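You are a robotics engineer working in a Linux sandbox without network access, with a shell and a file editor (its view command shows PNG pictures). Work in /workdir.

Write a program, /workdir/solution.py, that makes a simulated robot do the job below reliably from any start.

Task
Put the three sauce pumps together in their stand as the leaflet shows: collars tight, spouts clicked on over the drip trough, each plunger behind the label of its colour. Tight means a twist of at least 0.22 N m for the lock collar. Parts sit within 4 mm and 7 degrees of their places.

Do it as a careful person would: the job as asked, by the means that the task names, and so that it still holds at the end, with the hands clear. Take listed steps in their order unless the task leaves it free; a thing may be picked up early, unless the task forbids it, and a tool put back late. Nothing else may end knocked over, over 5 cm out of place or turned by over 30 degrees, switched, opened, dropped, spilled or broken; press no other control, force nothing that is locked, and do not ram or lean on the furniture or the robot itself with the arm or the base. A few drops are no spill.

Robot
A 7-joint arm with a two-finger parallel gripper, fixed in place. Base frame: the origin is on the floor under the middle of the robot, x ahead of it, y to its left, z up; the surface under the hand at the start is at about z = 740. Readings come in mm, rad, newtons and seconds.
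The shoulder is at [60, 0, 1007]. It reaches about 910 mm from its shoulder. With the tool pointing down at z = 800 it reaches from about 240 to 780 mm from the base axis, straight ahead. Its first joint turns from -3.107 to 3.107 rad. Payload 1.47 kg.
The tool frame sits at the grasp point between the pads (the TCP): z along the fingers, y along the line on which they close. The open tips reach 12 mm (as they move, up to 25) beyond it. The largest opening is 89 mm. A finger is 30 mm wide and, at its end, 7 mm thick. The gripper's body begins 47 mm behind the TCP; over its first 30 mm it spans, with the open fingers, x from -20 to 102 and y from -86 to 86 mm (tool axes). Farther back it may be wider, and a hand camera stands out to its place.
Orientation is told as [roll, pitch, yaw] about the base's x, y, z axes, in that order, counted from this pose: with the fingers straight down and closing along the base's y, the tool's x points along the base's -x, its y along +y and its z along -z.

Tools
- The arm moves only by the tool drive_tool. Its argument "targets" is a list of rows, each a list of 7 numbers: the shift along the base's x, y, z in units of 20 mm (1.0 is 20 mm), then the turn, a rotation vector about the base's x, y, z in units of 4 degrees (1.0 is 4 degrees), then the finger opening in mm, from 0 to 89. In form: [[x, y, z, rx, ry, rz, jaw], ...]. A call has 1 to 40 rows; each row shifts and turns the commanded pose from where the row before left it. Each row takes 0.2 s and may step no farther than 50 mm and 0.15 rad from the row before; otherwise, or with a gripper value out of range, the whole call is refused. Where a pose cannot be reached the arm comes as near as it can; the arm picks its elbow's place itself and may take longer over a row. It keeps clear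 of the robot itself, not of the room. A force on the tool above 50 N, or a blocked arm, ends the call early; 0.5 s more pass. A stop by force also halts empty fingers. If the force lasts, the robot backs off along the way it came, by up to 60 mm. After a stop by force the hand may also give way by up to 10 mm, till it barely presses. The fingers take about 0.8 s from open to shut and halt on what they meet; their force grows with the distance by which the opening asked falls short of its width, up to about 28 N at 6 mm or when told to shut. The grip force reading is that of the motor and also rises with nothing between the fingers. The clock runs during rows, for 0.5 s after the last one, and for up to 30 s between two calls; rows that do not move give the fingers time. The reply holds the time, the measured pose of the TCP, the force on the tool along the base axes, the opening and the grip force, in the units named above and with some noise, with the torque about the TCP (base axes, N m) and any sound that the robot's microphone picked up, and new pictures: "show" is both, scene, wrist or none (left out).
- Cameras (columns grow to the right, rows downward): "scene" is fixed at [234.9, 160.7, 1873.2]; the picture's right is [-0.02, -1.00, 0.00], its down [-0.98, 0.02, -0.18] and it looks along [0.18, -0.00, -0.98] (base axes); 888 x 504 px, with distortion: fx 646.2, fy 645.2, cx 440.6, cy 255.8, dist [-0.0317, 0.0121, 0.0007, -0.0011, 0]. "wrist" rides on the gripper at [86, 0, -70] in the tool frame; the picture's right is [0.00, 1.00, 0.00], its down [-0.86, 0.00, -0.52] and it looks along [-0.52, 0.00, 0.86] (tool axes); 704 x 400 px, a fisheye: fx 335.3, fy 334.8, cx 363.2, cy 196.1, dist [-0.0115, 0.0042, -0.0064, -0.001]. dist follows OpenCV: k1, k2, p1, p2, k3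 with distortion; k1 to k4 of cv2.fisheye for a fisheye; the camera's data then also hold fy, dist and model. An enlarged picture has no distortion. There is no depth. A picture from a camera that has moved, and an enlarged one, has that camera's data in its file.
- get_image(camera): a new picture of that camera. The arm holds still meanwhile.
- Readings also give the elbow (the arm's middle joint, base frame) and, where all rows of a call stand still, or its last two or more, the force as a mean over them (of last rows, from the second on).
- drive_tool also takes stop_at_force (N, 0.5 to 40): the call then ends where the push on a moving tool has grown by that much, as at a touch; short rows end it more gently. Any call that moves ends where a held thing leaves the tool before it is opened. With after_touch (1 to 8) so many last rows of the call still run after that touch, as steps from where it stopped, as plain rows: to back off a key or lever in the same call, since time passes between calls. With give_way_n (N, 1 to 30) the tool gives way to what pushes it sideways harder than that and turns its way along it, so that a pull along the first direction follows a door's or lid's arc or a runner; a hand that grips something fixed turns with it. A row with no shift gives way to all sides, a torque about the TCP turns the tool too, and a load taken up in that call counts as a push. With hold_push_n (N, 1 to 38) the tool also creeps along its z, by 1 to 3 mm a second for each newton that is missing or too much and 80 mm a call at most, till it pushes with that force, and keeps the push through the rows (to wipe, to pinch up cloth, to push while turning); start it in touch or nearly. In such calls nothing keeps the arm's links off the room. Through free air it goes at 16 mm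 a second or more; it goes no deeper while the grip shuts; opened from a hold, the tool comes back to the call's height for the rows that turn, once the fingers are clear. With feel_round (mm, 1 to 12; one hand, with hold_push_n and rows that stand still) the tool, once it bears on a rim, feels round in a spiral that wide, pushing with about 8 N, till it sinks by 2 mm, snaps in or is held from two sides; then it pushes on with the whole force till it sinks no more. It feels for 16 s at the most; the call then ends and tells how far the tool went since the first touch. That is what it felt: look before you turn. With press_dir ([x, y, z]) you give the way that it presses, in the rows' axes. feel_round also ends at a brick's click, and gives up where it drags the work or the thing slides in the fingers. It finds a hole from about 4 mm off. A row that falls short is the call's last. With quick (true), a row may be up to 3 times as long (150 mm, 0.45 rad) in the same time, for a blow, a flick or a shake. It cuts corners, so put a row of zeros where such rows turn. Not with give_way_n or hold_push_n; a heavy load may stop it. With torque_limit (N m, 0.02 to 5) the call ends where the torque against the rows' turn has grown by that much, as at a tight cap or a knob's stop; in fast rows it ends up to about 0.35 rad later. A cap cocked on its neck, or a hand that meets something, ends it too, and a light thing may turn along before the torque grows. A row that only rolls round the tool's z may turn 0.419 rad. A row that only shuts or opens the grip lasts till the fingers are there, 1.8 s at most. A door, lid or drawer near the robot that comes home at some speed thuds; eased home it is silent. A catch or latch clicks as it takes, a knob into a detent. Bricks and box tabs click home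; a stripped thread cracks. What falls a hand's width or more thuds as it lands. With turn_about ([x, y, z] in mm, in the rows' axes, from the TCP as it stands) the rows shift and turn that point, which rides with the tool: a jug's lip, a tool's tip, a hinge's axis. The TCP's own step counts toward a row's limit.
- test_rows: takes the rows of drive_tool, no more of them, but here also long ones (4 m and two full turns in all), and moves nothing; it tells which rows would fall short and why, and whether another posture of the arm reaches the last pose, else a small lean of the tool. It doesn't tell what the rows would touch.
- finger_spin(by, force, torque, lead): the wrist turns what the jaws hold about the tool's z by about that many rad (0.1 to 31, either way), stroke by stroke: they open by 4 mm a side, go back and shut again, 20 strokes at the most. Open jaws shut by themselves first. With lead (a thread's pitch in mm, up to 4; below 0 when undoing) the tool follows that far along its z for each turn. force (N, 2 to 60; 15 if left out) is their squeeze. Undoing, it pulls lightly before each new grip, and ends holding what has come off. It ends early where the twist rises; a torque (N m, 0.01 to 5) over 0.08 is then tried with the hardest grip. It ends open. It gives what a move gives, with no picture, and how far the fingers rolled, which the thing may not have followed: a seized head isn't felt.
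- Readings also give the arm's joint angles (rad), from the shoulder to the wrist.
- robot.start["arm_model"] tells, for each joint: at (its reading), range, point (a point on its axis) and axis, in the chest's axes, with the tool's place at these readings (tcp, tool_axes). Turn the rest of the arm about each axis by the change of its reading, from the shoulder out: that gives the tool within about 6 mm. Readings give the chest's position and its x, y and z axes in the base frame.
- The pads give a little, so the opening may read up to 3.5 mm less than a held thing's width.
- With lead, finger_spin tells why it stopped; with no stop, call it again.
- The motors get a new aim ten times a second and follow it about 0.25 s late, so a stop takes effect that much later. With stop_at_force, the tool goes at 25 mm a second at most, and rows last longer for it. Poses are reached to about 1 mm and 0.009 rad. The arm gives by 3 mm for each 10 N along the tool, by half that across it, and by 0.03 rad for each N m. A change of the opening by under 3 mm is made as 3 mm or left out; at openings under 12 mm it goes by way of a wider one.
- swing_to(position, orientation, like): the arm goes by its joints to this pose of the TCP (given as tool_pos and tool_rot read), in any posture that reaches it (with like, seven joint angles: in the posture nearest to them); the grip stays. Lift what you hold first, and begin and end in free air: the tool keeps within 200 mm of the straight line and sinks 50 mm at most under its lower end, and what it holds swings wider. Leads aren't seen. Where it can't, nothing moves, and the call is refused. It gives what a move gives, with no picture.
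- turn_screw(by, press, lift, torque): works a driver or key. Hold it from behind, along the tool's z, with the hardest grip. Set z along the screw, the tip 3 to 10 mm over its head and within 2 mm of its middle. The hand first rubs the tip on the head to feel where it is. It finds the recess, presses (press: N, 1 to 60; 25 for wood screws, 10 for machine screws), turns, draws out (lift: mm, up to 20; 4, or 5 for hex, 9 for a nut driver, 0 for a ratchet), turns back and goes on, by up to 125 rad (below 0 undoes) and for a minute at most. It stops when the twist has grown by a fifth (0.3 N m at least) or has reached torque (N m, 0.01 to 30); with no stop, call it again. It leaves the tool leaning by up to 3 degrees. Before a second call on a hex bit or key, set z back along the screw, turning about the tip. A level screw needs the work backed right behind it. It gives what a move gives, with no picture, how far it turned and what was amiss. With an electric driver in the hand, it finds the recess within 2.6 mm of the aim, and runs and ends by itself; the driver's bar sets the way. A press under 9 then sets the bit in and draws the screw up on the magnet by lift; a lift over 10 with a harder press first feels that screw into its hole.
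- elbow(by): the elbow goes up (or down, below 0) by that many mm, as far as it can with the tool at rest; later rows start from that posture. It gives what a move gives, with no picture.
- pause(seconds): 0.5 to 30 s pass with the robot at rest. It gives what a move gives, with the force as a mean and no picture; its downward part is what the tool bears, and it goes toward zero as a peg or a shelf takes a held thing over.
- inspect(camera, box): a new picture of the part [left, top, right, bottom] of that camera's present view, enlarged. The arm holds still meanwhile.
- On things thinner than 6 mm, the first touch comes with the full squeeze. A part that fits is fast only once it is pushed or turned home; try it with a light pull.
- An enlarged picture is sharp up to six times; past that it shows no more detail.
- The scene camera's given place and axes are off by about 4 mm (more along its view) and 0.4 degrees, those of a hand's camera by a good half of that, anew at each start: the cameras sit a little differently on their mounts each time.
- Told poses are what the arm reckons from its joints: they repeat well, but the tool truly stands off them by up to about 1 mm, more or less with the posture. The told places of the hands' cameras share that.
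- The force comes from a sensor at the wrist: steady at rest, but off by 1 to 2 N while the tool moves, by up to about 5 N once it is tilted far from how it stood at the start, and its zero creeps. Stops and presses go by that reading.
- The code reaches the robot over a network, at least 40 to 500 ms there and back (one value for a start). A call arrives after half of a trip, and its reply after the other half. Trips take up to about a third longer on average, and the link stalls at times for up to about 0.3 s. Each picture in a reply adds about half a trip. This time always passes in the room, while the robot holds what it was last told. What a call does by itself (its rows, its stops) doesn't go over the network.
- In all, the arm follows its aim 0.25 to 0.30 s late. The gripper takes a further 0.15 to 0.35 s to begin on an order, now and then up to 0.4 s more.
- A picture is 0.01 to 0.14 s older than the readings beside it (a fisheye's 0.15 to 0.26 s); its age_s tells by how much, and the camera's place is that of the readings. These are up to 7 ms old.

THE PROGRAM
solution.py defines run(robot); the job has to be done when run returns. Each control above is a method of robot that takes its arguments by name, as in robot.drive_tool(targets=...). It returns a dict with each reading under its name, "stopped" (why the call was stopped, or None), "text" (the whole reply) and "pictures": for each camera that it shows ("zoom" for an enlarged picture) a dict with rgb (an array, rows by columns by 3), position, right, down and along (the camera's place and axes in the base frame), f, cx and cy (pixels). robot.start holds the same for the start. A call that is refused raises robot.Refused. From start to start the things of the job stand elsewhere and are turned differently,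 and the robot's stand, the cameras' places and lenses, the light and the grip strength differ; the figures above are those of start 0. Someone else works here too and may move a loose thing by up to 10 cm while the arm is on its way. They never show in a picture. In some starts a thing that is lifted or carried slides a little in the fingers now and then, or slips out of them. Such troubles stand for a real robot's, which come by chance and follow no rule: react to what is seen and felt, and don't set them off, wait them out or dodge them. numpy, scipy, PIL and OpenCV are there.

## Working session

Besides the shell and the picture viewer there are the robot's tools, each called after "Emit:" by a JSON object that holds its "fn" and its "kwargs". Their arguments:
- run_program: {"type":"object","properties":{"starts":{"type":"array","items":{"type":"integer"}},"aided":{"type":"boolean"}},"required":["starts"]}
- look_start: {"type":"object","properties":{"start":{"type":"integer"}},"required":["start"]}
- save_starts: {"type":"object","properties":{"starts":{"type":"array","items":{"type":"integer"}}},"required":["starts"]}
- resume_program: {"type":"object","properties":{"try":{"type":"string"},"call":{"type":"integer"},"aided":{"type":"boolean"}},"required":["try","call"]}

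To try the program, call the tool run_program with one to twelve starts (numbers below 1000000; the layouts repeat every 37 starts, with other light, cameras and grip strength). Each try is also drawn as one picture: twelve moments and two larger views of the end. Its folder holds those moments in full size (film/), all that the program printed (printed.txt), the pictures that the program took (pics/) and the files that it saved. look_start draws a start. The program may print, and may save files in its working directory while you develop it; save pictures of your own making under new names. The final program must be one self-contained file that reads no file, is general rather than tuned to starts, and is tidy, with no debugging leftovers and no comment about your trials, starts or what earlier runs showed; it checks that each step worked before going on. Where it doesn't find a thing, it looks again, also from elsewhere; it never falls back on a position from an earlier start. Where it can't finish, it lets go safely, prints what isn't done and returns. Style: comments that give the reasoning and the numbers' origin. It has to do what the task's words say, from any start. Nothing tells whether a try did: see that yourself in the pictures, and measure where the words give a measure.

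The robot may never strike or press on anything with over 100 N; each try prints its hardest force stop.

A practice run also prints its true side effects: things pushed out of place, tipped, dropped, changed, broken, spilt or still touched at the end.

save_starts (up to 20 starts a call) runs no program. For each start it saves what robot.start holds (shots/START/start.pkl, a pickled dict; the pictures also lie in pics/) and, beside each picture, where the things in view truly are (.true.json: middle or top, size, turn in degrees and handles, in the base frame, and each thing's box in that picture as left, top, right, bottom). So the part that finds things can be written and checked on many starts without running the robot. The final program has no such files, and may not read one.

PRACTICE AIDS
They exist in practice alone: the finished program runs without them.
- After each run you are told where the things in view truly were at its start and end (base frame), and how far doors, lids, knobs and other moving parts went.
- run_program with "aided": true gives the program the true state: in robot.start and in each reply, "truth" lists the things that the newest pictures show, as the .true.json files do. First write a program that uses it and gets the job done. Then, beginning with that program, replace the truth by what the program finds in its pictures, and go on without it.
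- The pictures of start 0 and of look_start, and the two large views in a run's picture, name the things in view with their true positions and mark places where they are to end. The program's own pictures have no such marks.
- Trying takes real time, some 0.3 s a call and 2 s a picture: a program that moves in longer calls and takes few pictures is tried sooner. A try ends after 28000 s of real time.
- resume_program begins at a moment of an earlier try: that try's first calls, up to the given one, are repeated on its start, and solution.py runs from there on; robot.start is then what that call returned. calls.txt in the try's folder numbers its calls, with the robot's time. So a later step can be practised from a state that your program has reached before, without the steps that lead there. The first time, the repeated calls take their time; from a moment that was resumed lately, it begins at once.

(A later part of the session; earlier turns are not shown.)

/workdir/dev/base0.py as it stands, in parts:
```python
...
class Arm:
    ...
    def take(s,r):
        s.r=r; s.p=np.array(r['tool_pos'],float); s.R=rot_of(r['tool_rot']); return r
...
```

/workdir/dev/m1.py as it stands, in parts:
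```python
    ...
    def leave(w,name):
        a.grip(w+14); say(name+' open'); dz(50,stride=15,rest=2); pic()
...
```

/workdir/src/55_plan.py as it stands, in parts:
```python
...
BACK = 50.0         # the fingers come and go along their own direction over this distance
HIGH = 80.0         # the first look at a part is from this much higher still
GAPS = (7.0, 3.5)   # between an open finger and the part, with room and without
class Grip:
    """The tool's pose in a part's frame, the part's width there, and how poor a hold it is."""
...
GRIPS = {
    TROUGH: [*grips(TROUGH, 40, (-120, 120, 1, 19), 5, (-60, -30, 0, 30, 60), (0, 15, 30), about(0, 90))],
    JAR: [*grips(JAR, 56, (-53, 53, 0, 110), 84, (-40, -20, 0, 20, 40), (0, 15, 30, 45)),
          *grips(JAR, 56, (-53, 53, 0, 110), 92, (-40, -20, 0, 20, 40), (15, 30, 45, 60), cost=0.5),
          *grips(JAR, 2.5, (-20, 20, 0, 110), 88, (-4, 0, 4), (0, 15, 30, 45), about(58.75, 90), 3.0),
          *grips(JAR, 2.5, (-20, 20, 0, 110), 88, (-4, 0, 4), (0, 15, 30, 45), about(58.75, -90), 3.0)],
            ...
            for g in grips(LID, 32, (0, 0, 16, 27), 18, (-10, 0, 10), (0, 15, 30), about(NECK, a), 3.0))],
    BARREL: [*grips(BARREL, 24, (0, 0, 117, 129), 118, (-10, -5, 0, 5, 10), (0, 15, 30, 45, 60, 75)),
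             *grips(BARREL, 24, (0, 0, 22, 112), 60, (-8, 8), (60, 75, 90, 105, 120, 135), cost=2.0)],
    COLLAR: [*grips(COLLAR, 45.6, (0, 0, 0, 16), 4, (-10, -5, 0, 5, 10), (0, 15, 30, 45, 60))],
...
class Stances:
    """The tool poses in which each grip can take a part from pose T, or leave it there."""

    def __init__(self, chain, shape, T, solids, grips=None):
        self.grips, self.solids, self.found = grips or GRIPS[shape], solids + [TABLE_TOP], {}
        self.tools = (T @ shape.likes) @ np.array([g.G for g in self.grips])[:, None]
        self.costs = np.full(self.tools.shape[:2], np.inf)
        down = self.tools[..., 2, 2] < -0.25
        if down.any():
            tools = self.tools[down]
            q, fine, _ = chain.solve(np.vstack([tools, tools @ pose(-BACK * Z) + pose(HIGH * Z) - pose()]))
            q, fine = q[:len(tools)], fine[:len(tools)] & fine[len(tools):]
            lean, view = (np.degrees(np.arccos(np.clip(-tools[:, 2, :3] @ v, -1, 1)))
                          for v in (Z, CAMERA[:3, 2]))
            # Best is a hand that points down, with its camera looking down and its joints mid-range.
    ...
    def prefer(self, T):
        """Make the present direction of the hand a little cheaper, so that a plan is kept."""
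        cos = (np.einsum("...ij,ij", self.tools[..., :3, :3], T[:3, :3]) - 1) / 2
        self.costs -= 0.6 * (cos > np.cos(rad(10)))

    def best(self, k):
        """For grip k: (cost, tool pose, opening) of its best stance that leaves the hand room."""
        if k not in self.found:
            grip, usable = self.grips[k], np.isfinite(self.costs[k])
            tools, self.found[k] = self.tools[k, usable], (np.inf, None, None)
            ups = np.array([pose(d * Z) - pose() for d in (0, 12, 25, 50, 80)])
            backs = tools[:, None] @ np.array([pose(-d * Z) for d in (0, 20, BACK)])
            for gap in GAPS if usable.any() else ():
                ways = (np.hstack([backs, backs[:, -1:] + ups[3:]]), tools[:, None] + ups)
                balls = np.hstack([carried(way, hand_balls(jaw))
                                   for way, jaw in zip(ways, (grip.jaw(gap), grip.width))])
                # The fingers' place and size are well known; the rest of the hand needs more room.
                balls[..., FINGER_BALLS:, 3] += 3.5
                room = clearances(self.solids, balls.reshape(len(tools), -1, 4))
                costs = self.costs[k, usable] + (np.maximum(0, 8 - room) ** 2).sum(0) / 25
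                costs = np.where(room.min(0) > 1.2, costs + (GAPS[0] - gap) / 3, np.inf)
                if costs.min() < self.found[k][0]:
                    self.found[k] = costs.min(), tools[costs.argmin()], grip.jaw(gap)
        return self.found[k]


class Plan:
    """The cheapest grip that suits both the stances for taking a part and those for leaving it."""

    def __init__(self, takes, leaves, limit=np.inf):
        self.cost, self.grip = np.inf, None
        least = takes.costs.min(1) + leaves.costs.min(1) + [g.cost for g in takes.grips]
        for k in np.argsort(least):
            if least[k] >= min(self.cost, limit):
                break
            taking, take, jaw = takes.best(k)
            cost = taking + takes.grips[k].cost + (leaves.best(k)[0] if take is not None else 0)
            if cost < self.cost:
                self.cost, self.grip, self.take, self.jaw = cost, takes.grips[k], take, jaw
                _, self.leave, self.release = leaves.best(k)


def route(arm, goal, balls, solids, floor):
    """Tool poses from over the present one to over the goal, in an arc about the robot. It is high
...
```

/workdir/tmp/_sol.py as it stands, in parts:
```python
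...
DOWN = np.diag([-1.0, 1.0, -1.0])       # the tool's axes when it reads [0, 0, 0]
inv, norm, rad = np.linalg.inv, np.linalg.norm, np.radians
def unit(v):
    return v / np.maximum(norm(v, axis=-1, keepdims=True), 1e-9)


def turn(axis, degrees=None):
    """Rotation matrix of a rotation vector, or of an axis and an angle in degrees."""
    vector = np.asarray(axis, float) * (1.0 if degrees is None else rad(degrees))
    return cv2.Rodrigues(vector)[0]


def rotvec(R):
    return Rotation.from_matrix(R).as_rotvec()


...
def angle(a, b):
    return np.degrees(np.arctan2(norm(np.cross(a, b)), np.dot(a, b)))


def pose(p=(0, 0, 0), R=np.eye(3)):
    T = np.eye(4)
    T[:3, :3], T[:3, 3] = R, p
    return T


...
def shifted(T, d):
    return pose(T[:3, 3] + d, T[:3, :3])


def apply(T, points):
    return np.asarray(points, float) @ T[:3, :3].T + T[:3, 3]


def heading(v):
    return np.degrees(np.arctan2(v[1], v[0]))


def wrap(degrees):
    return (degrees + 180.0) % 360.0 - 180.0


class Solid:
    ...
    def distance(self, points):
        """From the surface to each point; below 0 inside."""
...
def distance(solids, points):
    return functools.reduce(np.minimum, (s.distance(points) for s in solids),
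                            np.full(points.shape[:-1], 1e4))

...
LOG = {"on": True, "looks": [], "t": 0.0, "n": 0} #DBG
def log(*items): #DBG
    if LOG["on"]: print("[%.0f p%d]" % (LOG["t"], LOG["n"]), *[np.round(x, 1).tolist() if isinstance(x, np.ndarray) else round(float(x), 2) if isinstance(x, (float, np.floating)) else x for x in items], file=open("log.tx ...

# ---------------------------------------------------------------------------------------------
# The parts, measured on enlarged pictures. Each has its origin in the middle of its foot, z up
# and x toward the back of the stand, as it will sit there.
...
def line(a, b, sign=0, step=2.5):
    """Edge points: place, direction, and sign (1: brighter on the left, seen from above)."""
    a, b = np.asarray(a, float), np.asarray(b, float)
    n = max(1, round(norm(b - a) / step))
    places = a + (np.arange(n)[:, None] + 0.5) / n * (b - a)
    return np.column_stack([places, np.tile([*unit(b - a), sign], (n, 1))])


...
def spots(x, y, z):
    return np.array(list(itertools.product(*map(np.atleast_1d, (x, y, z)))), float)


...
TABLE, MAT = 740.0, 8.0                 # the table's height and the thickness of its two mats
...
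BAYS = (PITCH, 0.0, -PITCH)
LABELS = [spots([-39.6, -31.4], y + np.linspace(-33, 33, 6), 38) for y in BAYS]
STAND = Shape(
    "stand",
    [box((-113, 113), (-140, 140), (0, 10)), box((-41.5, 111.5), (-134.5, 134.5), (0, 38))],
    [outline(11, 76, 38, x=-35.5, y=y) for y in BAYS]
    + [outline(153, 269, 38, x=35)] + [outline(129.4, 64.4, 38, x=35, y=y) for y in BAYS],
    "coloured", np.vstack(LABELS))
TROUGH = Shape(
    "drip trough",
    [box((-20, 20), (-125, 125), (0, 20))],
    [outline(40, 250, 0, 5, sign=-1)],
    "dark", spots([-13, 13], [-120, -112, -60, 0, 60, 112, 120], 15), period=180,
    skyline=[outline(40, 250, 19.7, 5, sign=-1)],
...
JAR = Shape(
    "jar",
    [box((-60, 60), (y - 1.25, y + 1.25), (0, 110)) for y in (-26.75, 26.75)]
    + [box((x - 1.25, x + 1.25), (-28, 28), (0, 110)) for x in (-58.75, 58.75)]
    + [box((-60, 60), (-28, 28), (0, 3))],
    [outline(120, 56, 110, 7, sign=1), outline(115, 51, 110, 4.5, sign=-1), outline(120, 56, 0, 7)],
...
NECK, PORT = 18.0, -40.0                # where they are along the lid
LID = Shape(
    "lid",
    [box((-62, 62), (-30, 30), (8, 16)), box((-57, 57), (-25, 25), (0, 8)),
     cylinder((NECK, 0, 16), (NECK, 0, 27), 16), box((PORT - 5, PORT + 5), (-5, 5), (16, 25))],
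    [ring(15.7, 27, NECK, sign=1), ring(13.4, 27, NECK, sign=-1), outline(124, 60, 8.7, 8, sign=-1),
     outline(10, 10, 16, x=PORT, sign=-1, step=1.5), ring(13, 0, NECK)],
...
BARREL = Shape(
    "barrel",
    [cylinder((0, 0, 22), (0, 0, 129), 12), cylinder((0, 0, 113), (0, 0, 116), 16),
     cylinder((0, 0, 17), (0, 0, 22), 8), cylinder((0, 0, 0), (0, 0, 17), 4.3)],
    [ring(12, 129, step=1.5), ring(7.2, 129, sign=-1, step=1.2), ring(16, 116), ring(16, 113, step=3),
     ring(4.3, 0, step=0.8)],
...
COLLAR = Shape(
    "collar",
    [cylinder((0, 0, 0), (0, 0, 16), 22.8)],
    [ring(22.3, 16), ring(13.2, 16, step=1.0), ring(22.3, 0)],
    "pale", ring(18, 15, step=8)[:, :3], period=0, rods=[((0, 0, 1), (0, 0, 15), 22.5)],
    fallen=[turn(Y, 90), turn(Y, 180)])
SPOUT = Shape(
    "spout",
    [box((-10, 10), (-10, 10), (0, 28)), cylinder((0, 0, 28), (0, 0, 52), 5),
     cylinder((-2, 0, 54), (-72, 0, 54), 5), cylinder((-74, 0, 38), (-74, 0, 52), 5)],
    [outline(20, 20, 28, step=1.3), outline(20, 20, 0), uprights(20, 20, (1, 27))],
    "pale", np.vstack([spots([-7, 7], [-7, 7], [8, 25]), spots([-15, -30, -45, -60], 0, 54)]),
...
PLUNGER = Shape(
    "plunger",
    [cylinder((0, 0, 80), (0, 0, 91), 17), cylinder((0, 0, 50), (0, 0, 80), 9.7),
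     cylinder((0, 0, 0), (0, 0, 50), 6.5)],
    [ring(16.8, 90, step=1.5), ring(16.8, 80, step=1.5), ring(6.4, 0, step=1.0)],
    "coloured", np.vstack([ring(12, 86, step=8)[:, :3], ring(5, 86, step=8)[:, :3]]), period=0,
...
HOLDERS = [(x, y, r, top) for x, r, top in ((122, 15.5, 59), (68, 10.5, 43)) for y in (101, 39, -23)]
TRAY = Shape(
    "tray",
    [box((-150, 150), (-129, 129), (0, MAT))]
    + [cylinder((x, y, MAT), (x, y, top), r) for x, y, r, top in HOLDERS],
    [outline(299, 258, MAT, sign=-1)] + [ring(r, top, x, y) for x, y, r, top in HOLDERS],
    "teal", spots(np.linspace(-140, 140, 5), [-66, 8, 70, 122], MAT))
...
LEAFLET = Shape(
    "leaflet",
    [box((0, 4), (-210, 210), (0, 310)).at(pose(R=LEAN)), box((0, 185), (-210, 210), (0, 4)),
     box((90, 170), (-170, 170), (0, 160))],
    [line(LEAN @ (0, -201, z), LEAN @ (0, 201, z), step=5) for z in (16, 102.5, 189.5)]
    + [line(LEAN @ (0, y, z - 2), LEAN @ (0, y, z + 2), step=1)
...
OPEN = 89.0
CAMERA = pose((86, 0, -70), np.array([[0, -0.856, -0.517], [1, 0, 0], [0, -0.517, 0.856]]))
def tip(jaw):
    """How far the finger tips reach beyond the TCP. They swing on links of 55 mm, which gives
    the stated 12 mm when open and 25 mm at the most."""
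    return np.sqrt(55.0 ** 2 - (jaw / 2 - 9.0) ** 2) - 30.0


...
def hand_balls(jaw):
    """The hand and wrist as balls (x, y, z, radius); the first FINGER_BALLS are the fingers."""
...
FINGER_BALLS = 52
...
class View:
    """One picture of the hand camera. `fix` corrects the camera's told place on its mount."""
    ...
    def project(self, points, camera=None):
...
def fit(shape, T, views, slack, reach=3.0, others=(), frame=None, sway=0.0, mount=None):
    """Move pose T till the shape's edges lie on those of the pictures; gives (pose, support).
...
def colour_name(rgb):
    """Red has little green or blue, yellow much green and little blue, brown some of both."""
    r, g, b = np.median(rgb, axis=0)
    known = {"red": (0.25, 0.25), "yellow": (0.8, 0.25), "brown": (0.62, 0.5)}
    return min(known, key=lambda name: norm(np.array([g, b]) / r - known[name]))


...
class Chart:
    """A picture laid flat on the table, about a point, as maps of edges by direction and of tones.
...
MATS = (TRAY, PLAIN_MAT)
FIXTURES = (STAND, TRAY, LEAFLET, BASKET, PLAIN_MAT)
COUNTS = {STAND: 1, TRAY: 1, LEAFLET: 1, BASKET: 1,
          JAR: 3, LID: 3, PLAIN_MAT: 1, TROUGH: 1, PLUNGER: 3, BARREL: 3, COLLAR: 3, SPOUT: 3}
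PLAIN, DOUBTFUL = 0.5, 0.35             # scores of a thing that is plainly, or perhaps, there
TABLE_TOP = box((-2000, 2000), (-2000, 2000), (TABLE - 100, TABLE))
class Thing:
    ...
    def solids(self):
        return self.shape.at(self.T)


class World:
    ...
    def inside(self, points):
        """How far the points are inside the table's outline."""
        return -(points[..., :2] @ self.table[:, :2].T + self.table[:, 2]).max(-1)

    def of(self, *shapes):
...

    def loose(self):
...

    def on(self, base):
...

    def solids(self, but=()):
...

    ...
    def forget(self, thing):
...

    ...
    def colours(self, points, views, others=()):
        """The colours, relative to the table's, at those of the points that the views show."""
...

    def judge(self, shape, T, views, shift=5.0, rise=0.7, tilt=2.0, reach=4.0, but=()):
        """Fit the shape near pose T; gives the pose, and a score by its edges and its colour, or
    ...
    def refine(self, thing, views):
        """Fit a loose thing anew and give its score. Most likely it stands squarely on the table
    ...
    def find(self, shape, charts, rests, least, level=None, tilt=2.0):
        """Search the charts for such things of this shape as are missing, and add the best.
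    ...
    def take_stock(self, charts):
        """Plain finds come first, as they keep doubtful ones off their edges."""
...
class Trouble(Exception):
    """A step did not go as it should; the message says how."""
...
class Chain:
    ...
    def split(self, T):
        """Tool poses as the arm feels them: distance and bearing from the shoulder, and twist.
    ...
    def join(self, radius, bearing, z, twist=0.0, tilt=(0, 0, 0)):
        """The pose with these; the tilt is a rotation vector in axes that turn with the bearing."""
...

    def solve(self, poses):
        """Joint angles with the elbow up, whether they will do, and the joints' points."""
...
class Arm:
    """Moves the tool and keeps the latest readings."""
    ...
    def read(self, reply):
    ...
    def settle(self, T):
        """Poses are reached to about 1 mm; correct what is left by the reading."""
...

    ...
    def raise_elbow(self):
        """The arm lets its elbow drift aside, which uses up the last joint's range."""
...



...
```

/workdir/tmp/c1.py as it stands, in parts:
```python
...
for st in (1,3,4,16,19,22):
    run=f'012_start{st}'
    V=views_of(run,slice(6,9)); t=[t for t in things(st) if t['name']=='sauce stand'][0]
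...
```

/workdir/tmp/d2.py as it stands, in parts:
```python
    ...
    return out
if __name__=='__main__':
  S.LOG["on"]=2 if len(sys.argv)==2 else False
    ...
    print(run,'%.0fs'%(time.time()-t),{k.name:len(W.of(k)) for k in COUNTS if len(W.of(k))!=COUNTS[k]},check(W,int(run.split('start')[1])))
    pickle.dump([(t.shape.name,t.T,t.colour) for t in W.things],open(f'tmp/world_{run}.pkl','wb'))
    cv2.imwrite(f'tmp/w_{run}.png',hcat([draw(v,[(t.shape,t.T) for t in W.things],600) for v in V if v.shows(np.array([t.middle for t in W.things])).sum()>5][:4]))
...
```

```bash
cd /workdir; python3 - <<'E'
p='src/55_plan.py'; s=open(p).read()
s=s.replace('''    """The tool poses in which each grip can take a part from pose T, or leave it there."""

    def __init__(self, chain, shape, T, solids, grips=None):
        self.grips, self.solids, self.found = grips or GRIPS[shape], solids + [TABLE_TOP], {}
        self.tools = (T @ shape.likes) @ np.array([g.G for g in self.grips])[:, None]
''','''    """The tool poses in which each grip can take a part from one of these poses, or leave it there.
    The fingers need this much room."""

    def __init__(self, chain, grips, poses, solids, room=1.2):
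        self.grips, self.solids, self.room, self.found = grips, solids + [TABLE_TOP], room, {}
        self.tools = poses @ np.array([g.G for g in grips])[:, None]
''')
s=s.replace("room.min(0) > 1.2, costs","room.min(0) > self.room, costs")
s=s.replace("(-10, -5, 0, 5, 10), (0, 15, 30, 45, 60, 75))","(-10, -6.5, -3, 0, 3, 6.5, 10), (0, 15, 30, 45, 60, 75))")
s=s.replace("(-8, 8), (60, 75, 90, 105, 120, 135), cost=2.0)","(-7, -2, 2, 7), (45, 60, 75, 90, 105, 120, 135), cost=2.0)")
s=s.replace('''    def __init__(self, takes, leaves, limit=np.inf):
        self.cost, self.grip = np.inf, None
''','''    def __init__(self, takes, leaves, limit=np.inf):
        self.cost = np.inf
''')
open(p,'w').write(s)
E
cat > src/60_job.py <<'E'


# ---------------------------------------------------------------------------------------------
# The job.
# ---------------------------------------------------------------------------------------------

# The leaflet's steps: the part, what it goes on, where its foot comes to rest there, and how far it
# goes in or over. A collar first rests on the start of its thread.
STEPS = [(TROUGH, STAND, [(-85, 0, 8)], 4),
         (JAR, STAND, [(35, y, 8) for y in BAYS], 30),
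         (LID, JAR, [(0, 0, 102.5)], 8),
         (BARREL, LID, [(NECK, 0, -85)], 112),
         (COLLAR, LID, [(NECK, 0, 25.7)], 19),
         (SPOUT, LID, [(PORT, 0, 16)], 9),
         (PLUNGER, BARREL, [(0, 0, 79)], 50)]
THREAD = 6.5        # how far a collar goes down its thread, in two turns
TWIST = 0.3         # N m: a third over the 0.22 that counts as tight


class Seat:
    """A place for a part on another thing: one of the leaflet's, or one to rest it on for a while."""

    def __init__(self, shape, base, offset, depth, final=True):
        self.shape, self.base, self.offset, self.depth, self.final = shape, base, offset, depth, final

    @property
    def T(self):
        return self.base.T @ self.offset


class Job:
    def __init__(self, robot):
        self.robot, self.arm, self.fix = robot, Arm(robot), pose()
        self.lens = View(robot.start["pictures"]["wrist"], pose())
        self.world = World([View(robot.start["pictures"]["scene"], pose())])
        self.labels = None                          # their colours, bay by bay
        self.grip = self.errand = self.like = None  # how the held part is held, and where it goes

    # ----- moving -----

    def drive(self, poses, **options):
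        """Drive, and see that the load is still there; False if the call was stopped."""
        done, thing = self.arm.drive(poses, **options), self.world.held
        if thing:
            thing.T = self.arm.T @ inv(self.grip.G)
            gone = "left the tool" in (self.arm.stopped or "") and self.arm.width < 1.5
            if gone or abs(self.arm.width - self.grip.width) > 4.5:
                self.world.held = None
                self.world.forget(thing)
                raise Trouble(f"the {thing.name} slipped out of the fingers")
        return done

    def move(self, poses, **options):
        """A move that should meet nothing."""
        if not self.drive(poses, **options):
            raise Trouble(f"a move was {self.arm.stopped}")

    def go(self, goal, jaw=None, down=True):
        """Go up, over to the goal and, if wanted, down to it."""
        arm, thing = self.arm, self.world.held
        balls = np.vstack([hand_balls(arm.width), hand_balls(jaw or arm.width)[:FINGER_BALLS]])
        if thing:
            load = apply(inv(self.grip.G), thing.shape.skin)
            balls = np.vstack([balls, np.insert(load, 3, 0.0, axis=1)])
        # A load clears the cloths on the table; an empty hand clears all loose things, wherever
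        # they may have been put since.
        floor = TABLE + (60 if thing else 150)
        way = route(arm, goal, balls, self.world.solids(), floor)
        if way[0][2, 3] > arm.p[2] + 5:
            self.move(way[:1], stride=20)
        arm.raise_elbow()
        arm.jaw = jaw or arm.jaw
        self.move(way[1:], rest=1)
        if down and arm.p[2] > goal[2, 3] + 2:
            self.move([goal], stride=25, rest=1)

    def let_go(self, jaw):
        self.world.held = None
        self.arm.grip(jaw)
        self.move([self.arm.T @ pose(-BACK * Z)], stride=12, rest=1)

    # ----- looking -----

    def look(self, points=None):
        """An enlarged picture from the hand: of these points, or as wide as a square one gets."""
        frame = np.array(self.lens.rgb.shape[1::-1])
        size, centre = frame[1] - 8, self.lens.centre
        if points is not None:
            pixels = np.clip(self.lens.project(points, self.arm.T @ CAMERA), 0, frame)
            size = np.clip(np.ptp(pixels, axis=0).max() + 40, 160, size)
            centre = (pixels.min(0) + pixels.max(0)) / 2
        corner = np.clip(centre - size / 2, 0, frame - size)
        reply = self.robot.inspect(camera="wrist", box=[int(v) for v in (*corner, *corner + int(size))])
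        LOG["n"] += 1 #DBG
        LOG["looks"].append(dict(tool=self.arm.T, jaw=self.arm.width, fix=self.fix, white=self.world.white, table=self.world.table, things=[(t.shape.name, t.T, t.colour, t.seat is not None, t is self.world.held) for t in self.world.things])) #DBG
        pickle.dump(LOG["looks"], open("looks.pkl", "wb")) #DBG
        return View(reply["pictures"]["zoom"], self.fix, self.arm.T, self.arm.width)

    def look_down(self, bearings, radius=500.0):
        """Pictures straight down on the bench from 530 mm above it, where one spans 35 degrees of
        bearing to each side. Tilting the hand by 31 degrees makes its camera look straight down."""
        views, here = [], self.arm.chain.split(self.arm.T)[1]
        for bearing in sorted(bearings, reverse=bool(here > np.mean(bearings))):
            goal = self.arm.chain.join(radius, bearing, TABLE + 456, tilt=(0, rad(-31), 0))
            self.go(goal, None if self.world.held else OPEN)
            views.append(self.look())
            if self.world.held:
                views[-1].hand += self.world.held.solids
        return views

    def bearings(self, first=-84):
        """Those at which the table lies."""
        fan = np.arange(first, 99, 28)
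        places = np.array([self.arm.chain.join(520, bearing, TABLE)[:3, 3] for bearing in fan])
        return fan[self.world.inside(places) > -80]

    def charts(self, views):
        return [Chart(view, self.world.white, view.eye, 440) for view in views]

    def get_ready(self):
        """Find the stand, true the hand's camera on it, read its labels and find the rest."""
        for first in (-84, -70):
            views = self.look_down(self.bearings(first))
            self.world = world = World(views)
            charts = self.charts(views)
            for shape in (STAND, LEAFLET):
                world.find(shape, charts, shape.rests, DOUBTFUL)
            if world.of(STAND):
                break
        else:
            raise Trouble("the stand is not to be seen")
        # Turning the hand over one place turns the error of the camera's mount with it, which
        # tells that error from the stand's place.
        stand, near = world.of(STAND)[0], []
        radius, bearing, _ = self.arm.chain.split(stand.T)
        for twist in (100, 0, -100):
            self.go(self.arm.chain.join(radius, bearing, TABLE + 260, twist))
            near.append(self.look())
        stand.T, support = fit(STAND, stand.T, near, [4, 4, 1, 0.2, 0.2, 2],
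                               mount=[2.5, 2.5, 5, 0.3, 0.3, 0.3])
        self.fix = inv(near[0].told) @ near[0].camera
        self.labels = [colour_name(world.colours(apply(stand.T, points), near)) for points in LABELS]
        log("stand", stand.T[:3, 3], heading(stand.T[:3, 0]), support, "fix", self.fix[:3, 3], self.labels) #DBG
        for view in views:
            view.camera = view.told @ self.fix
        world.take_stock(self.charts(views))

    def review(self, views):
        """Drop what is no longer where it was, and search for all that is missing."""
        world = self.world
        for thing in world.loose():
            score = world.refine(thing, views)
            if score is not None and score < DOUBTFUL:
                log("gone", thing.name, thing.middle, score) #DBG
                world.forget(thing)
        for seat in self.open_seats():
            if len(world.of(seat.shape)) < COUNTS[seat.shape]:
                thing = Thing(seat.shape, seat.T, self.label(seat))
                if self.sits(thing, seat, views, PLAIN):
                    world.things.append(thing)
                    thing.seat = seat
        world.take_stock(self.charts(views))

    def sits(self, thing, seat, views, least):
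        """Whether the pictures show the part in the seat."""
        shape = thing.shape
        T, score = self.world.judge(shape, seat.T, views, 2.5, 2.5, 2.5, but=[thing])
        off = apply(T, shape.middle) - apply(seat.T, shape.middle)
        log("sits?", thing.name, score, off, angle(T[:3, 2], Z), wrap(heading(T[:3, 0]) - heading(seat.T[:3, 0]))) #DBG
        return (score or 0) > least and np.abs(off).max() < 4 and angle(T[:3, 2], Z) < 5

    # ----- choosing -----

    def label(self, seat):
        """The colour that a part in this seat has to have."""
        y = apply(inv(self.world.of(STAND)[0].T), seat.T[:3, 3])[1]
        return self.labels[np.abs(y - np.array(BAYS)).argmin()] if seat.shape is PLUNGER else None

    def open_seats(self):
        """The empty seats of the first step that is not complete."""
        for shape, under, places, depth in STEPS:
            taken = [t.seat.T for t in self.world.of(shape) if t.seat]
            seats = [Seat(shape, base, pose(p), depth) for base in self.world.of(under) for p in places]
            seats = [s for s in seats if all(norm((s.T - T)[:3, 3]) > 1 for T in taken)]
            if seats:
                return seats
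        return []

    def stances(self, thing, T, grips=None):
        return Stances(self.arm.chain, grips or GRIPS[thing.shape], T @ thing.shape.likes,
                       self.world.solids([thing]))

    def resting_places(self, thing):
        """Where a part can be put down for a new grip: an empty holder, or a free spot on a mat."""
        shape, world, seats = thing.shape, self.world, []
        others = [s for s in world.solids([thing]) if s.T[2, 3] > TABLE + MAT]
        for tray, (x, y, radius, top) in itertools.product(world.of(TRAY), HOLDERS):
            above = apply(tray.T, [(x, y, top + 20)])
            if shape is (BARREL if radius > 12 else PLUNGER) and distance(others, above) > 12:
                seats.append(Seat(shape, tray, pose((x, y, MAT)), top - MAT, False))
        rest = shape.rests[1 if shape in (BARREL, PLUNGER) else 0]
        for yaw in range(0, shape.period or (45 if shape is COLLAR else 360), 45):
            free = []
            for mat, p in itertools.product(world.of(*MATS), spots(*[range(-105, 106, 35)] * 2, MAT)):
                seat = Seat(shape, mat, pose(p, turn(Z, yaw)) @ rest, 0, False)
                skin = apply(seat.T, shape.skin[::3])
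                if np.abs(apply(inv(mat.T), skin)[:, :2]).max() < 128:
                    room = distance(others, skin).min()
                    ease = min(room, 70) - abs(self.arm.chain.split(seat.T)[0] - 480) / 4
                    free += [(ease, seat)] * bool(room > 15)
            seats += [max(free, key=lambda item: item[0])[1]] if free else []
        return seats

    def choose(self, things, seats, detours=True):
        """The cheapest (plan, part, seat) that puts one of the parts into one of the seats, or else
        onto a resting place from which it can be put in."""
        best, limit = None, np.inf
        takes = {thing: self.stances(thing, thing.T) for thing in things}
        leaves = {seat: self.stances(things[0], seat.T) for seat in seats}
        pairs = [(t, s) for t in things for s in seats if not s.final or t.colour == self.label(s)]
        for thing in things:
            takes[thing].prefer(self.arm.T)
        for thing, seat in pairs:
            plan = Plan(takes[thing], leaves[seat], limit)
            # Filling the farthest seat first spares carrying parts over those that are in.
            cost = plan.cost - norm(seat.T[:3, 3] - thing.middle) / 1000
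            if cost < limit:
                best, limit = (plan, thing, seat), cost
        for thing in things if best is None and detours else ():
            for place in self.resting_places(thing):
                between = self.stances(thing, place.T)
                first = Plan(takes[thing], between, limit)
                cost = first.cost + min((Plan(between, leaves[s], limit - first.cost).cost
                                         for t, s in pairs if t is thing and first.cost < limit),
                                        default=np.inf)
                if cost < limit:
                    best, limit = (first, thing, place), cost
        if best is None:
            raise Trouble(f"there is no way to take hold of a {things[0].name} and put it in")
        log("plan", best[1].name, best[1].middle, "final" if best[2].final else "REST", best[2].T[:3, 3], best[0].cost, "w", best[0].grip.width, best[0].jaw, "lean", angle(best[0].take[:3, 2], -Z), angle(best[0].leave[:3, 2], -Z), "twist", self.arm.chain.split(best[0].take)[2], self.arm.chain.split(best[0].leave)[2]) #DBG
        return best

    # ----- taking and leaving -----

    def fetch(self, things, seats):
        """Take up a part for one of the seats, after a look from above it and one from close by."""
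        arm, world, views = self.arm, self.world, []
        plan, thing, seat = self.choose(things, seats)
        for height in (HIGH, 0.0):
            ready = shifted(plan.take @ pose(-BACK * Z), height * Z)
            self.go(ready, plan.jaw, down=not height)
            views.append(self.look(None if height else thing.skin))
            before = thing.T #DBG
            score = world.refine(thing, views)
            log("refined", thing.name, score, thing.middle, thing.middle - apply(before, thing.shape.middle), angle(thing.T[:3, 2], Z)) #DBG
            if (score is None and not height) or (score is not None and score < DOUBTFUL):
                raise Trouble(f"the {thing.name} is not where it was")
            for other in world.loose() if height else (): #DBG
                if other is not thing and norm(other.middle - thing.middle) < 220: #DBG
                    T, sc = world.judge(other.shape, other.T, views, 3.0, but=[other]) #DBG
                    log("    near", other.name, sc, (T - other.T)[:3, 3]) #DBG
            plan, thing, seat = self.choose([thing], [seat], detours=False)
        ready = plan.take @ pose(-BACK * Z)
        if norm(ready[:3, 3] - arm.p) > 15 or norm(ready[:3, :3] - arm.T[:3, :3]) > 0.2:
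            self.go(ready, plan.jaw)
        arm.jaw = plan.jaw
        self.move([ready])
        if not self.drive([plan.take], stride=5, stop_at_force=4):
            short = norm(arm.p - plan.take[:3, 3])
            if short > 3:
                plan.grip.cost += 1
                self.let_go(plan.jaw)
                raise Trouble(f"the fingers met something {short:.0f} mm short of the {thing.name}")
        arm.settle(arm.T if arm.stopped else plan.take)
        arm.grip(plan.grip.width - 10)
        log("gripped", arm.p - plan.take[:3, 3], arm.width, arm.force) #DBG
        if not max(plan.grip.width - 4, 0.8) < arm.width < plan.grip.width + 2.5:
            plan.grip.cost += 1
            self.let_go(plan.jaw)
            raise Trouble(f"the fingers did not close on the {thing.name} as they should")
        world.held, self.errand = thing, seat
        self.grip = Grip(plan.grip.G, plan.grip.width)
        self.like = inv(seat.T) @ plan.leave @ inv(plan.grip.G)
        self.move([shifted(arm.T, 20 * Z)], stride=7)

    def see_load(self, view):
        """Measure how the part sits in the fingers. They fix it along the line on which they close;
        it can have slid along the pads, and turned about that line."""
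        thing, tool = self.world.held, self.arm.T
        frame = tool @ pose((tip(self.grip.width) - 8) * Z)
        T, support = fit(thing.shape, thing.T, [view], [1.5, 0.8, 1.5, 1.0, 1.0, 0.5], 2.5, frame=frame)
        first = support #DBG
        sag = -unit(tool[2, :3] * [1, 0, 1])
        for slide, spin in itertools.product((0, 6, 12), (0, -8, 8)) if support < 0.6 else [(0, 0)]:
            start = frame @ pose(slide * sag, turn(Y, spin)) @ inv(frame) @ thing.T
            slid, better = fit(thing.shape, start, [view], [5, 1, 5, 1.5, 7, 1], 4.0, frame=frame)
            if better > support + 0.05:
                T, support = slid, better - 0.05
        d = inv(frame) @ T @ inv(thing.T) @ frame #DBG
        log("load", thing.name, first, support, d[:3, 3], np.degrees(rotvec(d[:3, :3]))) #DBG
        if support > 0.25:
            thing.T, self.grip = T, Grip(inv(T) @ tool, self.grip.width)
        view.hand += thing.solids

    def see_base(self, base, view):
        """Measure where the thing stands that the part goes on. A jar has 4 mm of play in its bay."""
        world = self.world
        T, score = world.judge(base.shape, base.T, [view], 3.0, 0.5, 0.2, but=[base])
        log("base", base.name, score, (T - base.T)[:3, 3], wrap(heading(T[:3, 0]) - heading(base.T[:3, 0]))) #DBG
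        if (score or 0) < 0.25:
            return False
        lowest = base
        while lowest.seat and lowest.seat.base.seat:
            lowest = lowest.seat.base
        world.move(lowest, T @ inv(base.T) @ lowest.T)
        return True

    def deliver(self):
        """Carry the held part to its seat, sight both in one picture, and lower it in by feel."""
        arm, thing, seat = self.arm, self.world.held, self.errand
        # A lid hides the jar under it, so it is held back from the camera's side.
        stance = seat.T @ self.like @ self.grip.G
        aside = -unit(stance[:3, 0] * [1, 1, 0]) * (70 if seat.base.shape is JAR else 0)
        self.go(shifted(stance, (seat.depth + 22) * Z + aside), down=False)
        view = self.look(None if seat.base.shape in FIXTURES else np.vstack([thing.skin, seat.base.skin]))
        self.see_load(view)
        seen = self.see_base(seat.base, view) if seat.depth else True
        stance = seat.T @ self.like @ self.grip.G
        jaw = Stances(arm.chain, [self.grip], (seat.T @ self.like)[None],
                      self.world.solids(), room=-1.0).best(0)[2]
        if jaw is None:
            log("BLOCKED") #DBG
            jaw = self.grip.jaw(GAPS[1])
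        over = shifted(stance, (seat.depth + 6) * Z)
        self.move([shifted(over, (arm.p[2] - over[2, 3]) * Z), over], stride=20, rest=1)
        arm.settle(over)
        arm.heard = ""
        high = self.lower(stance)
        log("lowered", high, arm.p - stance[:3, 3], arm.force) #DBG
        if high > 4:
            self.move([over], stride=10)
            raise Trouble(f"the {thing.name} stuck {high:.0f} mm above its seat")
        if seat.final and thing.shape is SPOUT:
            self.click()
        self.let_go(jaw)
        thing.T = seat.T
        if seat.final:
            thing.seat = seat
            if not self.sits(thing, seat, [self.look(thing.skin)], 0.25):
                log("NOT SEATED?") #DBG

    def lower(self, stance):
        """Go down till the load bears; gives how far above the stance that is. The last rows are
        short for a soft touch, and a second, firmer push gets a part past a chamfer."""
        arm = self.arm
        if arm.p[2] < stance[2, 3] + 16 or self.drive([shifted(stance, 8 * Z)], stride=5, stop_at_force=5):
            self.drive([shifted(stance, -8 * Z)], stride=2, stop_at_force=5)
        if arm.p[2] > stance[2, 3] + 4:
            log("firmer", arm.p - stance[:3, 3], arm.force) #DBG
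            self.drive([shifted(stance, -8 * Z)], stride=4, stop_at_force=9)
        return arm.p[2] - stance[2, 3]

    def click(self):
        """Push a spout on till it snaps; push fits take 6 to 24 N."""
        for force in (12, 18, 26):
            if "snap" not in self.arm.heard:
                self.drive([shifted(self.arm.T, -14 * Z)], stride=2, stop_at_force=force)
        self.world.held.fast = "snap" in self.arm.heard
        log("click", self.world.held.fast, self.arm.p) #DBG

    def tighten(self, collar):
        """Screw a collar down, with the hand upright on the neck's axis."""
        arm, grip = self.arm, Grip(pose((0, 0, 4.5 + tip(45.6)), DOWN), 45.6)
        collar.T = collar.seat.T
        stances = self.stances(collar, collar.T, [grip])
        stances.prefer(arm.T)
        _, stance, jaw = stances.best(0)
        if stance is None:
            raise Trouble("there is no room to turn the collar")
        self.go(stance @ pose(-BACK * Z), jaw)
        if not self.drive([stance], stride=5, stop_at_force=4):
            self.let_go(jaw)
            raise Trouble("the fingers met something on their way to the collar")
        arm.settle(stance)
        rolled = 0.0
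        while rolled < 30 and not arm.stopped:
            reply = arm.read(self.robot.finger_spin(by=16, force=15, torque=TWIST, lead=2.8))
            rolled += reply["fingers rolled"]
        log("spun", rolled, arm.p - stance[:3, 3], arm.stopped) #DBG
        self.let_go(arm.width)
        collar.fast = True
        collar.T = shifted(collar.seat.T, -THREAD * Z)
        T, sc = self.world.judge(COLLAR, collar.T, [self.look(collar.skin)], 2.5, 3.0, 2.5, but=[collar]) #DBG
        log("collar", sc, (T - collar.T)[:3, 3], angle(T[:3, 2], Z)) #DBG

    # ----- the whole -----

    def step(self):
        """Do the next thing; False if nothing is left."""
        world, seats = self.world, self.open_seats()
        slack = [t for t in world.of(COLLAR) if t.seat and not t.fast]
        if world.held:
            self.deliver()
        elif slack:
            self.tighten(slack[0])
        elif seats:
            things = [t for t in world.loose() if t.shape is seats[0].shape]
            if not things:
                self.review(self.look_down(self.bearings()))
                raise Trouble(f"a {seats[0].shape.name} is missing")
            self.fetch(things, seats)
        return bool(seats or slack)

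    def work(self):
        self.get_ready()
        for _ in range(12):
            try:
                while self.step():
                    pass
                return
            except Trouble as trouble:
                log("TROUBLE", trouble) #DBG
                print(f"{trouble}; looking again".capitalize())
                if not self.world.held:
                    here = self.arm.chain.split(self.arm.T)[1]
                    self.review(self.look_down([here - 12, here + 12]))


def run(robot):
    job = Job(robot)
    job.work()
    log("END", time.process_time()) #DBG
    job.look_down([job.arm.chain.split(job.world.of(STAND)[0].T)[1]])
E
cat > tmp/p2.py <<'E'
from lib import *
import time
SH={s.name:s for s in COUNTS}
def setup(run,st,things=None):
    d=pickle.load(open(f'shots/{st%37}/start.pkl','rb'))
    class R: start=d
    j=Job(R); j.labels=['red','yellow','brown']
    j.world.things=[Thing(SH[n],T,c) for n,T,c in things or pickle.load(open(f'tmp/world_{run}.pkl','rb'))]
    return j
def teleport(j,goal,jaw=None,down=True):
    arm,thing=j.arm,j.world.held
    balls=hand_balls(arm.width)
    if thing: balls=np.vstack([balls,np.insert(apply(inv(j.grip.G),thing.shape.skin),3,0.,axis=1)])
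    way=route(arm,goal,balls,j.world.solids(),TABLE+(60 if thing else 150))
    put(j,goal); return way
def put(j,T):
    j.arm.T=T; j.arm.joints=j.arm.chain.solve([T])[0][0]
def sim(j):
    for _ in range(30):
        seats=j.open_seats()
        if not seats: return True
        t0=time.time()
        try: plan,thing,seat=j.choose([t for t in j.world.loose() if t.shape is seats[0].shape],seats)
        except Trouble as e: print('FAIL',e); return False
        t1=time.time()
        teleport(j,shifted(plan.take@pose(-BACK*Z),HIGH*Z)); put(j,shifted(plan.take,20*Z)); j.arm.width=plan.grip.width
        j.world.held=thing; j.grip=plan.grip
        way=teleport(j,shifted(plan.leave,(seat.depth+22)*Z)); put(j,plan.leave@pose(-BACK*Z))
        j.world.held=None; thing.T=seat.T; thing.seat=seat if seat.final else None
        log('      cpu',t1-t0,time.time()-t1,len(way),'zmax',way[:,2,3].max())
if __name__=='__main__':
    S.LOG['on']=2
    for st in sys.argv[1:]:
        print('=====',st); sim(setup(f'012_start{st}',int(st)))
E
python3 tmp/p2.py 19
```

```text
===== 19
[0 p0] plan drip trough [610.5, 67.6, 757.7] final [279.4, 298.2, 747.1] 4.97 w 40 54.0 lean 15.27 15.03 twist 37.54 79.06
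[0 p0]       cpu 0.17 0.34 17 zmax 932.71
[0 p0] plan jar [214.7, 552.9, 802.3] final [304.0, 446.2, 747.3] 1.05 w 56 70.0 lean 0.1 0.12 twist -28.51 -17.66
[0 p0]       cpu 0.32 0.09 6 zmax 911.3
[0 p0] plan jar [151.4, 614.7, 802.4] final [366.2, 381.1, 747.3] 0.46 w 56 70.0 lean 0.55 0.12 twist -35.88 -7.55
[0 p0]       cpu 0.22 0.25 13 zmax 982.28
[0 p0] plan jar [94.9, 695.0, 802.4] final [428.3, 316.0, 747.4] 1.53 w 56 70.0 lean 0.3 0.12 twist -49.67 3.32
[0 p0]       cpu 0.11 0.54 21 zmax 983.31
[0 p0] plan lid [47.5, 508.2, 766.5] final [428.1, 315.9, 849.9] 3.36 w 60 74.0 lean 1.4 0.12 twist -45.43 3.04
[0 p0]       cpu 0.52 0.13 16 zmax 908.7
[0 p0] plan lid [111.0, 446.0, 762.1] final [366.0, 381.0, 849.8] 3.59 w 60 74.0 lean 0.2 0.12 twist -37.63 -7.56
[0 p0]       cpu 0.34 0.09 10 zmax 906.98
[0 p0] plan lid [-14.9, 568.2, 761.9] final [303.9, 446.1, 849.8] 3.86 w 60 74.0 lean 0.58 0.12 twist -51.76 -17.66
[0 p0]       cpu 0.17 0.08 13 zmax 908.47
[0 p0] plan barrel [598.5, 253.0, 812.6] final [379.2, 393.5, 764.9] 0.56 w 24 38.0 lean 0.14 0.12 twist 19.72 -7.25
[0 p0]       cpu 1.76 0.09 10 zmax 1042.52
[0 p0] plan barrel [677.1, 310.6, 753.6] REST [140.1, 487.0, 758.9] 5.17 w 24 38.0 lean 2.42 2.44 twist -137.18 -88.5
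[0 p0]       cpu 7.31 0.45 26 zmax 929.34
[0 p0] plan barrel [75.6, 486.1, 761.6] final [441.3, 328.4, 764.9] 8.75 w 24 38.0 lean 27.57 60.03 twist 83.39 64.55
[0 p0]       cpu 1.11 0.22 25 zmax 1052.06
[0 p0] plan barrel [803.6, 308.1, 753.6] REST [146.2, 466.3, 758.8] 6.89 w 24 38.0 lean 32.28 32.62 twist 22.17 50.76
[0 p0]       cpu 3.7 0.99 30 zmax 1057.9
[0 p0] plan barrel [100.0, 511.2, 761.7] final [317.0, 458.6, 764.8] 8.62 w 24 38.0 lean 27.38 60.0 twist 44.12 59.41
[0 p0]       cpu 0.5 0.14 21 zmax 1046.17
[0 p0] plan collar [476.4, 42.7, 755.8] final [316.8, 458.5, 875.5] 2.19 w 45.6 59.6 lean 0.24 0.12 twist -5.85 -2.07
[0 p0]       cpu 2.1 0.12 18 zmax 946.63
[0 p0] plan collar [432.3, 86.4, 755.6] final [379.0, 393.4, 875.6] 2.51 w 45.6 59.6 lean 0.29 0.12 twist -12.89 -7.22
[0 p0]       cpu 1.82 0.09 13 zmax 945.61
[0 p0] plan collar [388.8, 130.4, 755.7] final [441.1, 328.3, 875.6] 2.16 w 45.6 59.6 lean 0.31 0.12 twist 23.07 2.9
[0 p0]       cpu 0.69 0.07 9 zmax 943.86
[0 p0] plan spout [499.0, 150.6, 777.3] final [337.0, 353.4, 865.7] 3.2 w 20 34.0 lean 15.26 15.11 twist 26.98 -8.5
[0 p0]       cpu 0.26 0.1 11 zmax 944.43
[0 p0] plan spout [454.1, 195.2, 777.4] final [274.9, 418.5, 865.7] 2.93 w 20 34.0 lean 15.32 15.11 twist 18.11 -19.4
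[0 p0]       cpu 0.14 0.15 12 zmax 976.01
[0 p0] plan spout [542.2, 107.4, 774.5] final [399.2, 288.3, 865.8] 3.15 w 20 34.0 lean 19.79 15.11 twist 30.4 3.31
[0 p0]       cpu 0.08 0.1 10 zmax 932.67
[0 p0] plan red plunger [516.8, 259.0, 793.9] final [316.9, 458.5, 843.8] 0.71 w 34 48.0 lean 14.63 15.1 twist 15.38 -2.06
[0 p0]       cpu 1.27 0.1 10 zmax 1018.28
[0 p0] plan yellow plunger [560.7, 214.7, 793.8] final [379.0, 393.4, 843.9] 0.71 w 34 48.0 lean 14.78 15.11 twist 36.69 -7.27
[0 p0]       cpu 0.89 0.1 12 zmax 1022.2
[0 p0] plan brown plunger [604.6, 170.9, 793.7] final [441.2, 328.3, 843.9] 0.64 w 34 48.0 lean 14.92 15.11 twist 27.47 2.92
[0 p0]       cpu 0.47 0.07 9 zmax 1018.38
```

```bash
cd /workdir; python3 - <<'E'
p='src/60_job.py'; s=open(p).read()
s=s.replace('''        for thing in things:
            takes[thing].prefer(self.arm.T)
        for thing, seat in pairs:
            plan = Plan(takes[thing], leaves[seat], limit)
            # Filling the farthest seat first spares carrying parts over those that are in.
            cost = plan.cost - norm(seat.T[:3, 3] - thing.middle) / 1000
            if cost < limit:
                best, limit = (plan, thing, seat), cost
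        for thing in things if best is None and detours else ():
''','''        if again:
            takes[things[0]].prefer(self.arm.T)
        for thing, seat in pairs:
            # Filling the farthest seat first spares carrying parts over those that are in.
            gain = norm(seat.T[:3, 3] - np.mean([t.middle for t in things], axis=0)) / 100
            plan = Plan(takes[thing], leaves[seat], limit + gain)
            if plan.cost - gain < limit:
                best, limit = (plan, thing, seat), plan.cost - gain
        for thing in things if best is None and not again else ():
''')
s=s.replace("def choose(self, things, seats, detours=True):","def choose(self, things, seats, again=False):").replace("self.choose([thing], [seat], detours=False)","self.choose([thing], [seat], again=True)")
old=s[s.index("        world = self.world\n        T, score = world.judge(base.shape"):s.index("    def deliver(self):")]
new='''        world, lowest = self.world, base
        while lowest.seat and lowest.seat.base.seat:
            lowest = lowest.seat.base
        # The fit starts from level and from the known height, so that its errors do not add up.
        height = lowest.seat.T[2, 3] if lowest.seat else TABLE
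        world.move(lowest, pose((*lowest.T[:2, 3], height), turn(Z, heading(lowest.T[:3, 0]))))
        T, score = world.judge(base.shape, base.T, [view], 3.0, 0.5, 0.2, but=[base])
        log("base", base.name, score, (T - base.T)[:3, 3], wrap(heading(T[:3, 0]) - heading(base.T[:3, 0]))) #DBG
        if (score or 0) < 0.25:
            return False
        world.move(lowest, T @ inv(base.T) @ lowest.T)
        return True

'''
s=s.replace(old,new)
open(p,'w').write(s)
E
python3 tmp/p2.py 1 3 4 16 22 | grep -v cpu | awk '/=====/||/REST/||/FAIL/||/faults/||/jar/||/lid/||/plunger/' | cut -c9-170
```

```text
lan jar [266.9, 557.1, 802.1] final [456.9, 303.5, 747.6] 2.1 w 56 70.0 lean 0.13 0.15 twist -25.43 6.3
lan jar [190.2, 582.7, 802.3] final [394.1, 368.0, 747.6] 1.04 w 56 70.0 lean 0.19 0.15 twist -30.8 -3.56
re is no way to take hold of a jar and put it in

lan jar [230.0, 579.8, 802.4] final [427.4, 331.1, 747.2] 1.03 w 56 70.0 lean 0.1 0.33 twist -30.11 4.06
lan jar [169.1, 644.0, 802.6] final [362.7, 393.6, 747.5] 1.06 w 56 70.0 lean 0.19 0.33 twist -36.9 -6.37
lan jar [107.9, 708.5, 802.5] final [297.9, 456.1, 747.9] 1.65 w 56 70.0 lean 14.87 15.23 twist -42.6 -16.6
lan lid [61.8, 540.7, 767.6] final [427.5, 330.5, 849.7] 3.96 w 60 74.0 lean 1.38 0.33 twist -46.44 4.07
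lan lid [0.6, 604.2, 762.3] final [362.7, 393.0, 850.0] 4.38 w 60 74.0 lean 0.4 0.33 twist -52.09 -6.36
lan lid [113.6, 429.7, 761.4] final [297.9, 455.5, 850.4] 4.97 w 32 46.0 lean 0.33 0.33 twist 60.43 -105.83
lan yellow plunger [561.0, 216.5, 793.9] final [375.2, 406.0, 844.1] 0.98 w 34 48.0 lean 0.14 0.33 twist 6.56 -6.11
lan brown plunger [604.6, 172.5, 793.8] final [440.0, 343.5, 843.7] 0.98 w 34 48.0 lean 0.09 0.33 twist -2.58 3.96
re is no way to take hold of a red plunger and put it in

lan jar [262.4, 664.7, 802.7] final [414.9, 312.6, 748.2] 2.03 w 56 70.0 lean 14.82 15.3 twist -28.03 -85.99
lan jar [375.8, 605.3, 802.3] final [477.2, 377.5, 748.4] 2.04 w 56 70.0 lean 15.0 15.3 twist -36.19 -86.63
lan jar [193.2, 744.9, 802.4] final [539.6, 442.4, 748.6] 4.18 w 2.5 16.5 lean 14.98 15.13 twist 19.32 -1.73
lan lid [155.8, 558.5, 767.4] final [539.0, 442.6, 851.1] 4.22 w 32 46.0 lean 0.83 0.33 twist 55.66 4.97
lan lid [217.6, 496.4, 762.3] final [476.7, 377.7, 850.9] 4.29 w 32 46.0 lean 0.17 0.33 twist 63.36 5.76
re is no way to take hold of a lid and put it in

lan jar [264.3, 602.4, 802.3] final [460.7, 362.9, 747.3] 0.99 w 56 70.0 lean 0.47 0.22 twist -8.8 7.04
lan jar [189.6, 664.8, 802.3] final [392.6, 421.7, 747.6] 1.05 w 56 70.0 lean 0.13 0.22 twist -34.15 -2.53
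lan jar [206.2, 798.7, 801.7] final [324.5, 480.6, 748.0] 11.4 w 56 70.0 lean 54.39 60.05 twist -25.24 -12.07
lan lid [145.9, 496.2, 762.3] final [460.9, 362.5, 849.8] 4.21 w 60 74.0 lean 0.21 0.22 twist -35.27 7.05
 route faults 4 16
lan lid [84.0, 558.1, 762.4] final [392.8, 421.4, 850.1] 4.22 w 60 74.0 lean 0.19 0.22 twist -42.67 -2.53
lan lid [21.9, 620.1, 762.2] final [324.8, 480.3, 850.5] 4.38 w 60 74.0 lean 0.24 0.22 twist -48.57 -11.97
lan barrel [776.8, 331.5, 753.5] REST [133.0, 464.9, 758.7] 6.28 w 24 38.0 lean 22.84 17.69 twist 30.44 47.8
lan red plunger [551.1, 293.1, 793.9] final [336.5, 493.9, 844.5] 0.98 w 34 48.0 lean 0.26 0.22 twist -0.85 3.44
lan yellow plunger [595.1, 248.9, 793.7] final [404.6, 435.0, 844.1] 0.98 w 34 48.0 lean 0.21 0.22 twist 5.05 -2.42
lan brown plunger [639.1, 205.5, 793.7] final [472.7, 376.2, 843.8] 0.98 w 34 48.0 lean 0.15 0.22 twist -4.51 6.85

lan jar [208.2, 549.3, 802.5] final [415.1, 311.1, 747.6] 1.03 w 56 70.0 lean 0.44 0.19 twist -28.67 -3.64
lan jar [143.8, 610.9, 802.5] final [360.2, 382.4, 747.7] 1.07 w 56 70.0 lean 0.04 0.19 twist -36.1 -14.29
lan jar [136.3, 755.8, 800.2] final [305.4, 453.8, 747.9] 6.03 w 2.5 16.5 lean 25.73 30.1 twist 3.38 69.19
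lan lid [39.7, 503.8, 766.6] final [415.0, 310.8, 850.1] 3.96 w 60 74.0 lean 1.15 0.19 twist -46.14 -3.63
lan lid [-23.4, 563.7, 762.1] final [360.1, 382.1, 850.2] 4.39 w 32 46.0 lean 0.19 0.19 twist 9.22 46.22
lan lid [103.5, 441.9, 762.0] final [305.3, 453.5, 850.4] 4.37 w 32 46.0 lean 0.15 0.19 twist 23.21 36.75
lan red plunger [516.3, 260.1, 793.8] final [319.6, 464.5, 844.4] 0.98 w 34 48.0 lean 0.32 0.19 twist 0.3 6.76
lan yellow plunger [560.1, 215.9, 793.8] final [374.4, 393.1, 844.3] 0.98 w 34 48.0 lean 0.18 0.19 twist 6.63 1.22
lan brown plunger [603.8, 171.9, 793.8] final [429.3, 321.7, 844.1] 0.98 w 34 48.0 lean 0.09 0.19 twist -2.54 -3.49
```

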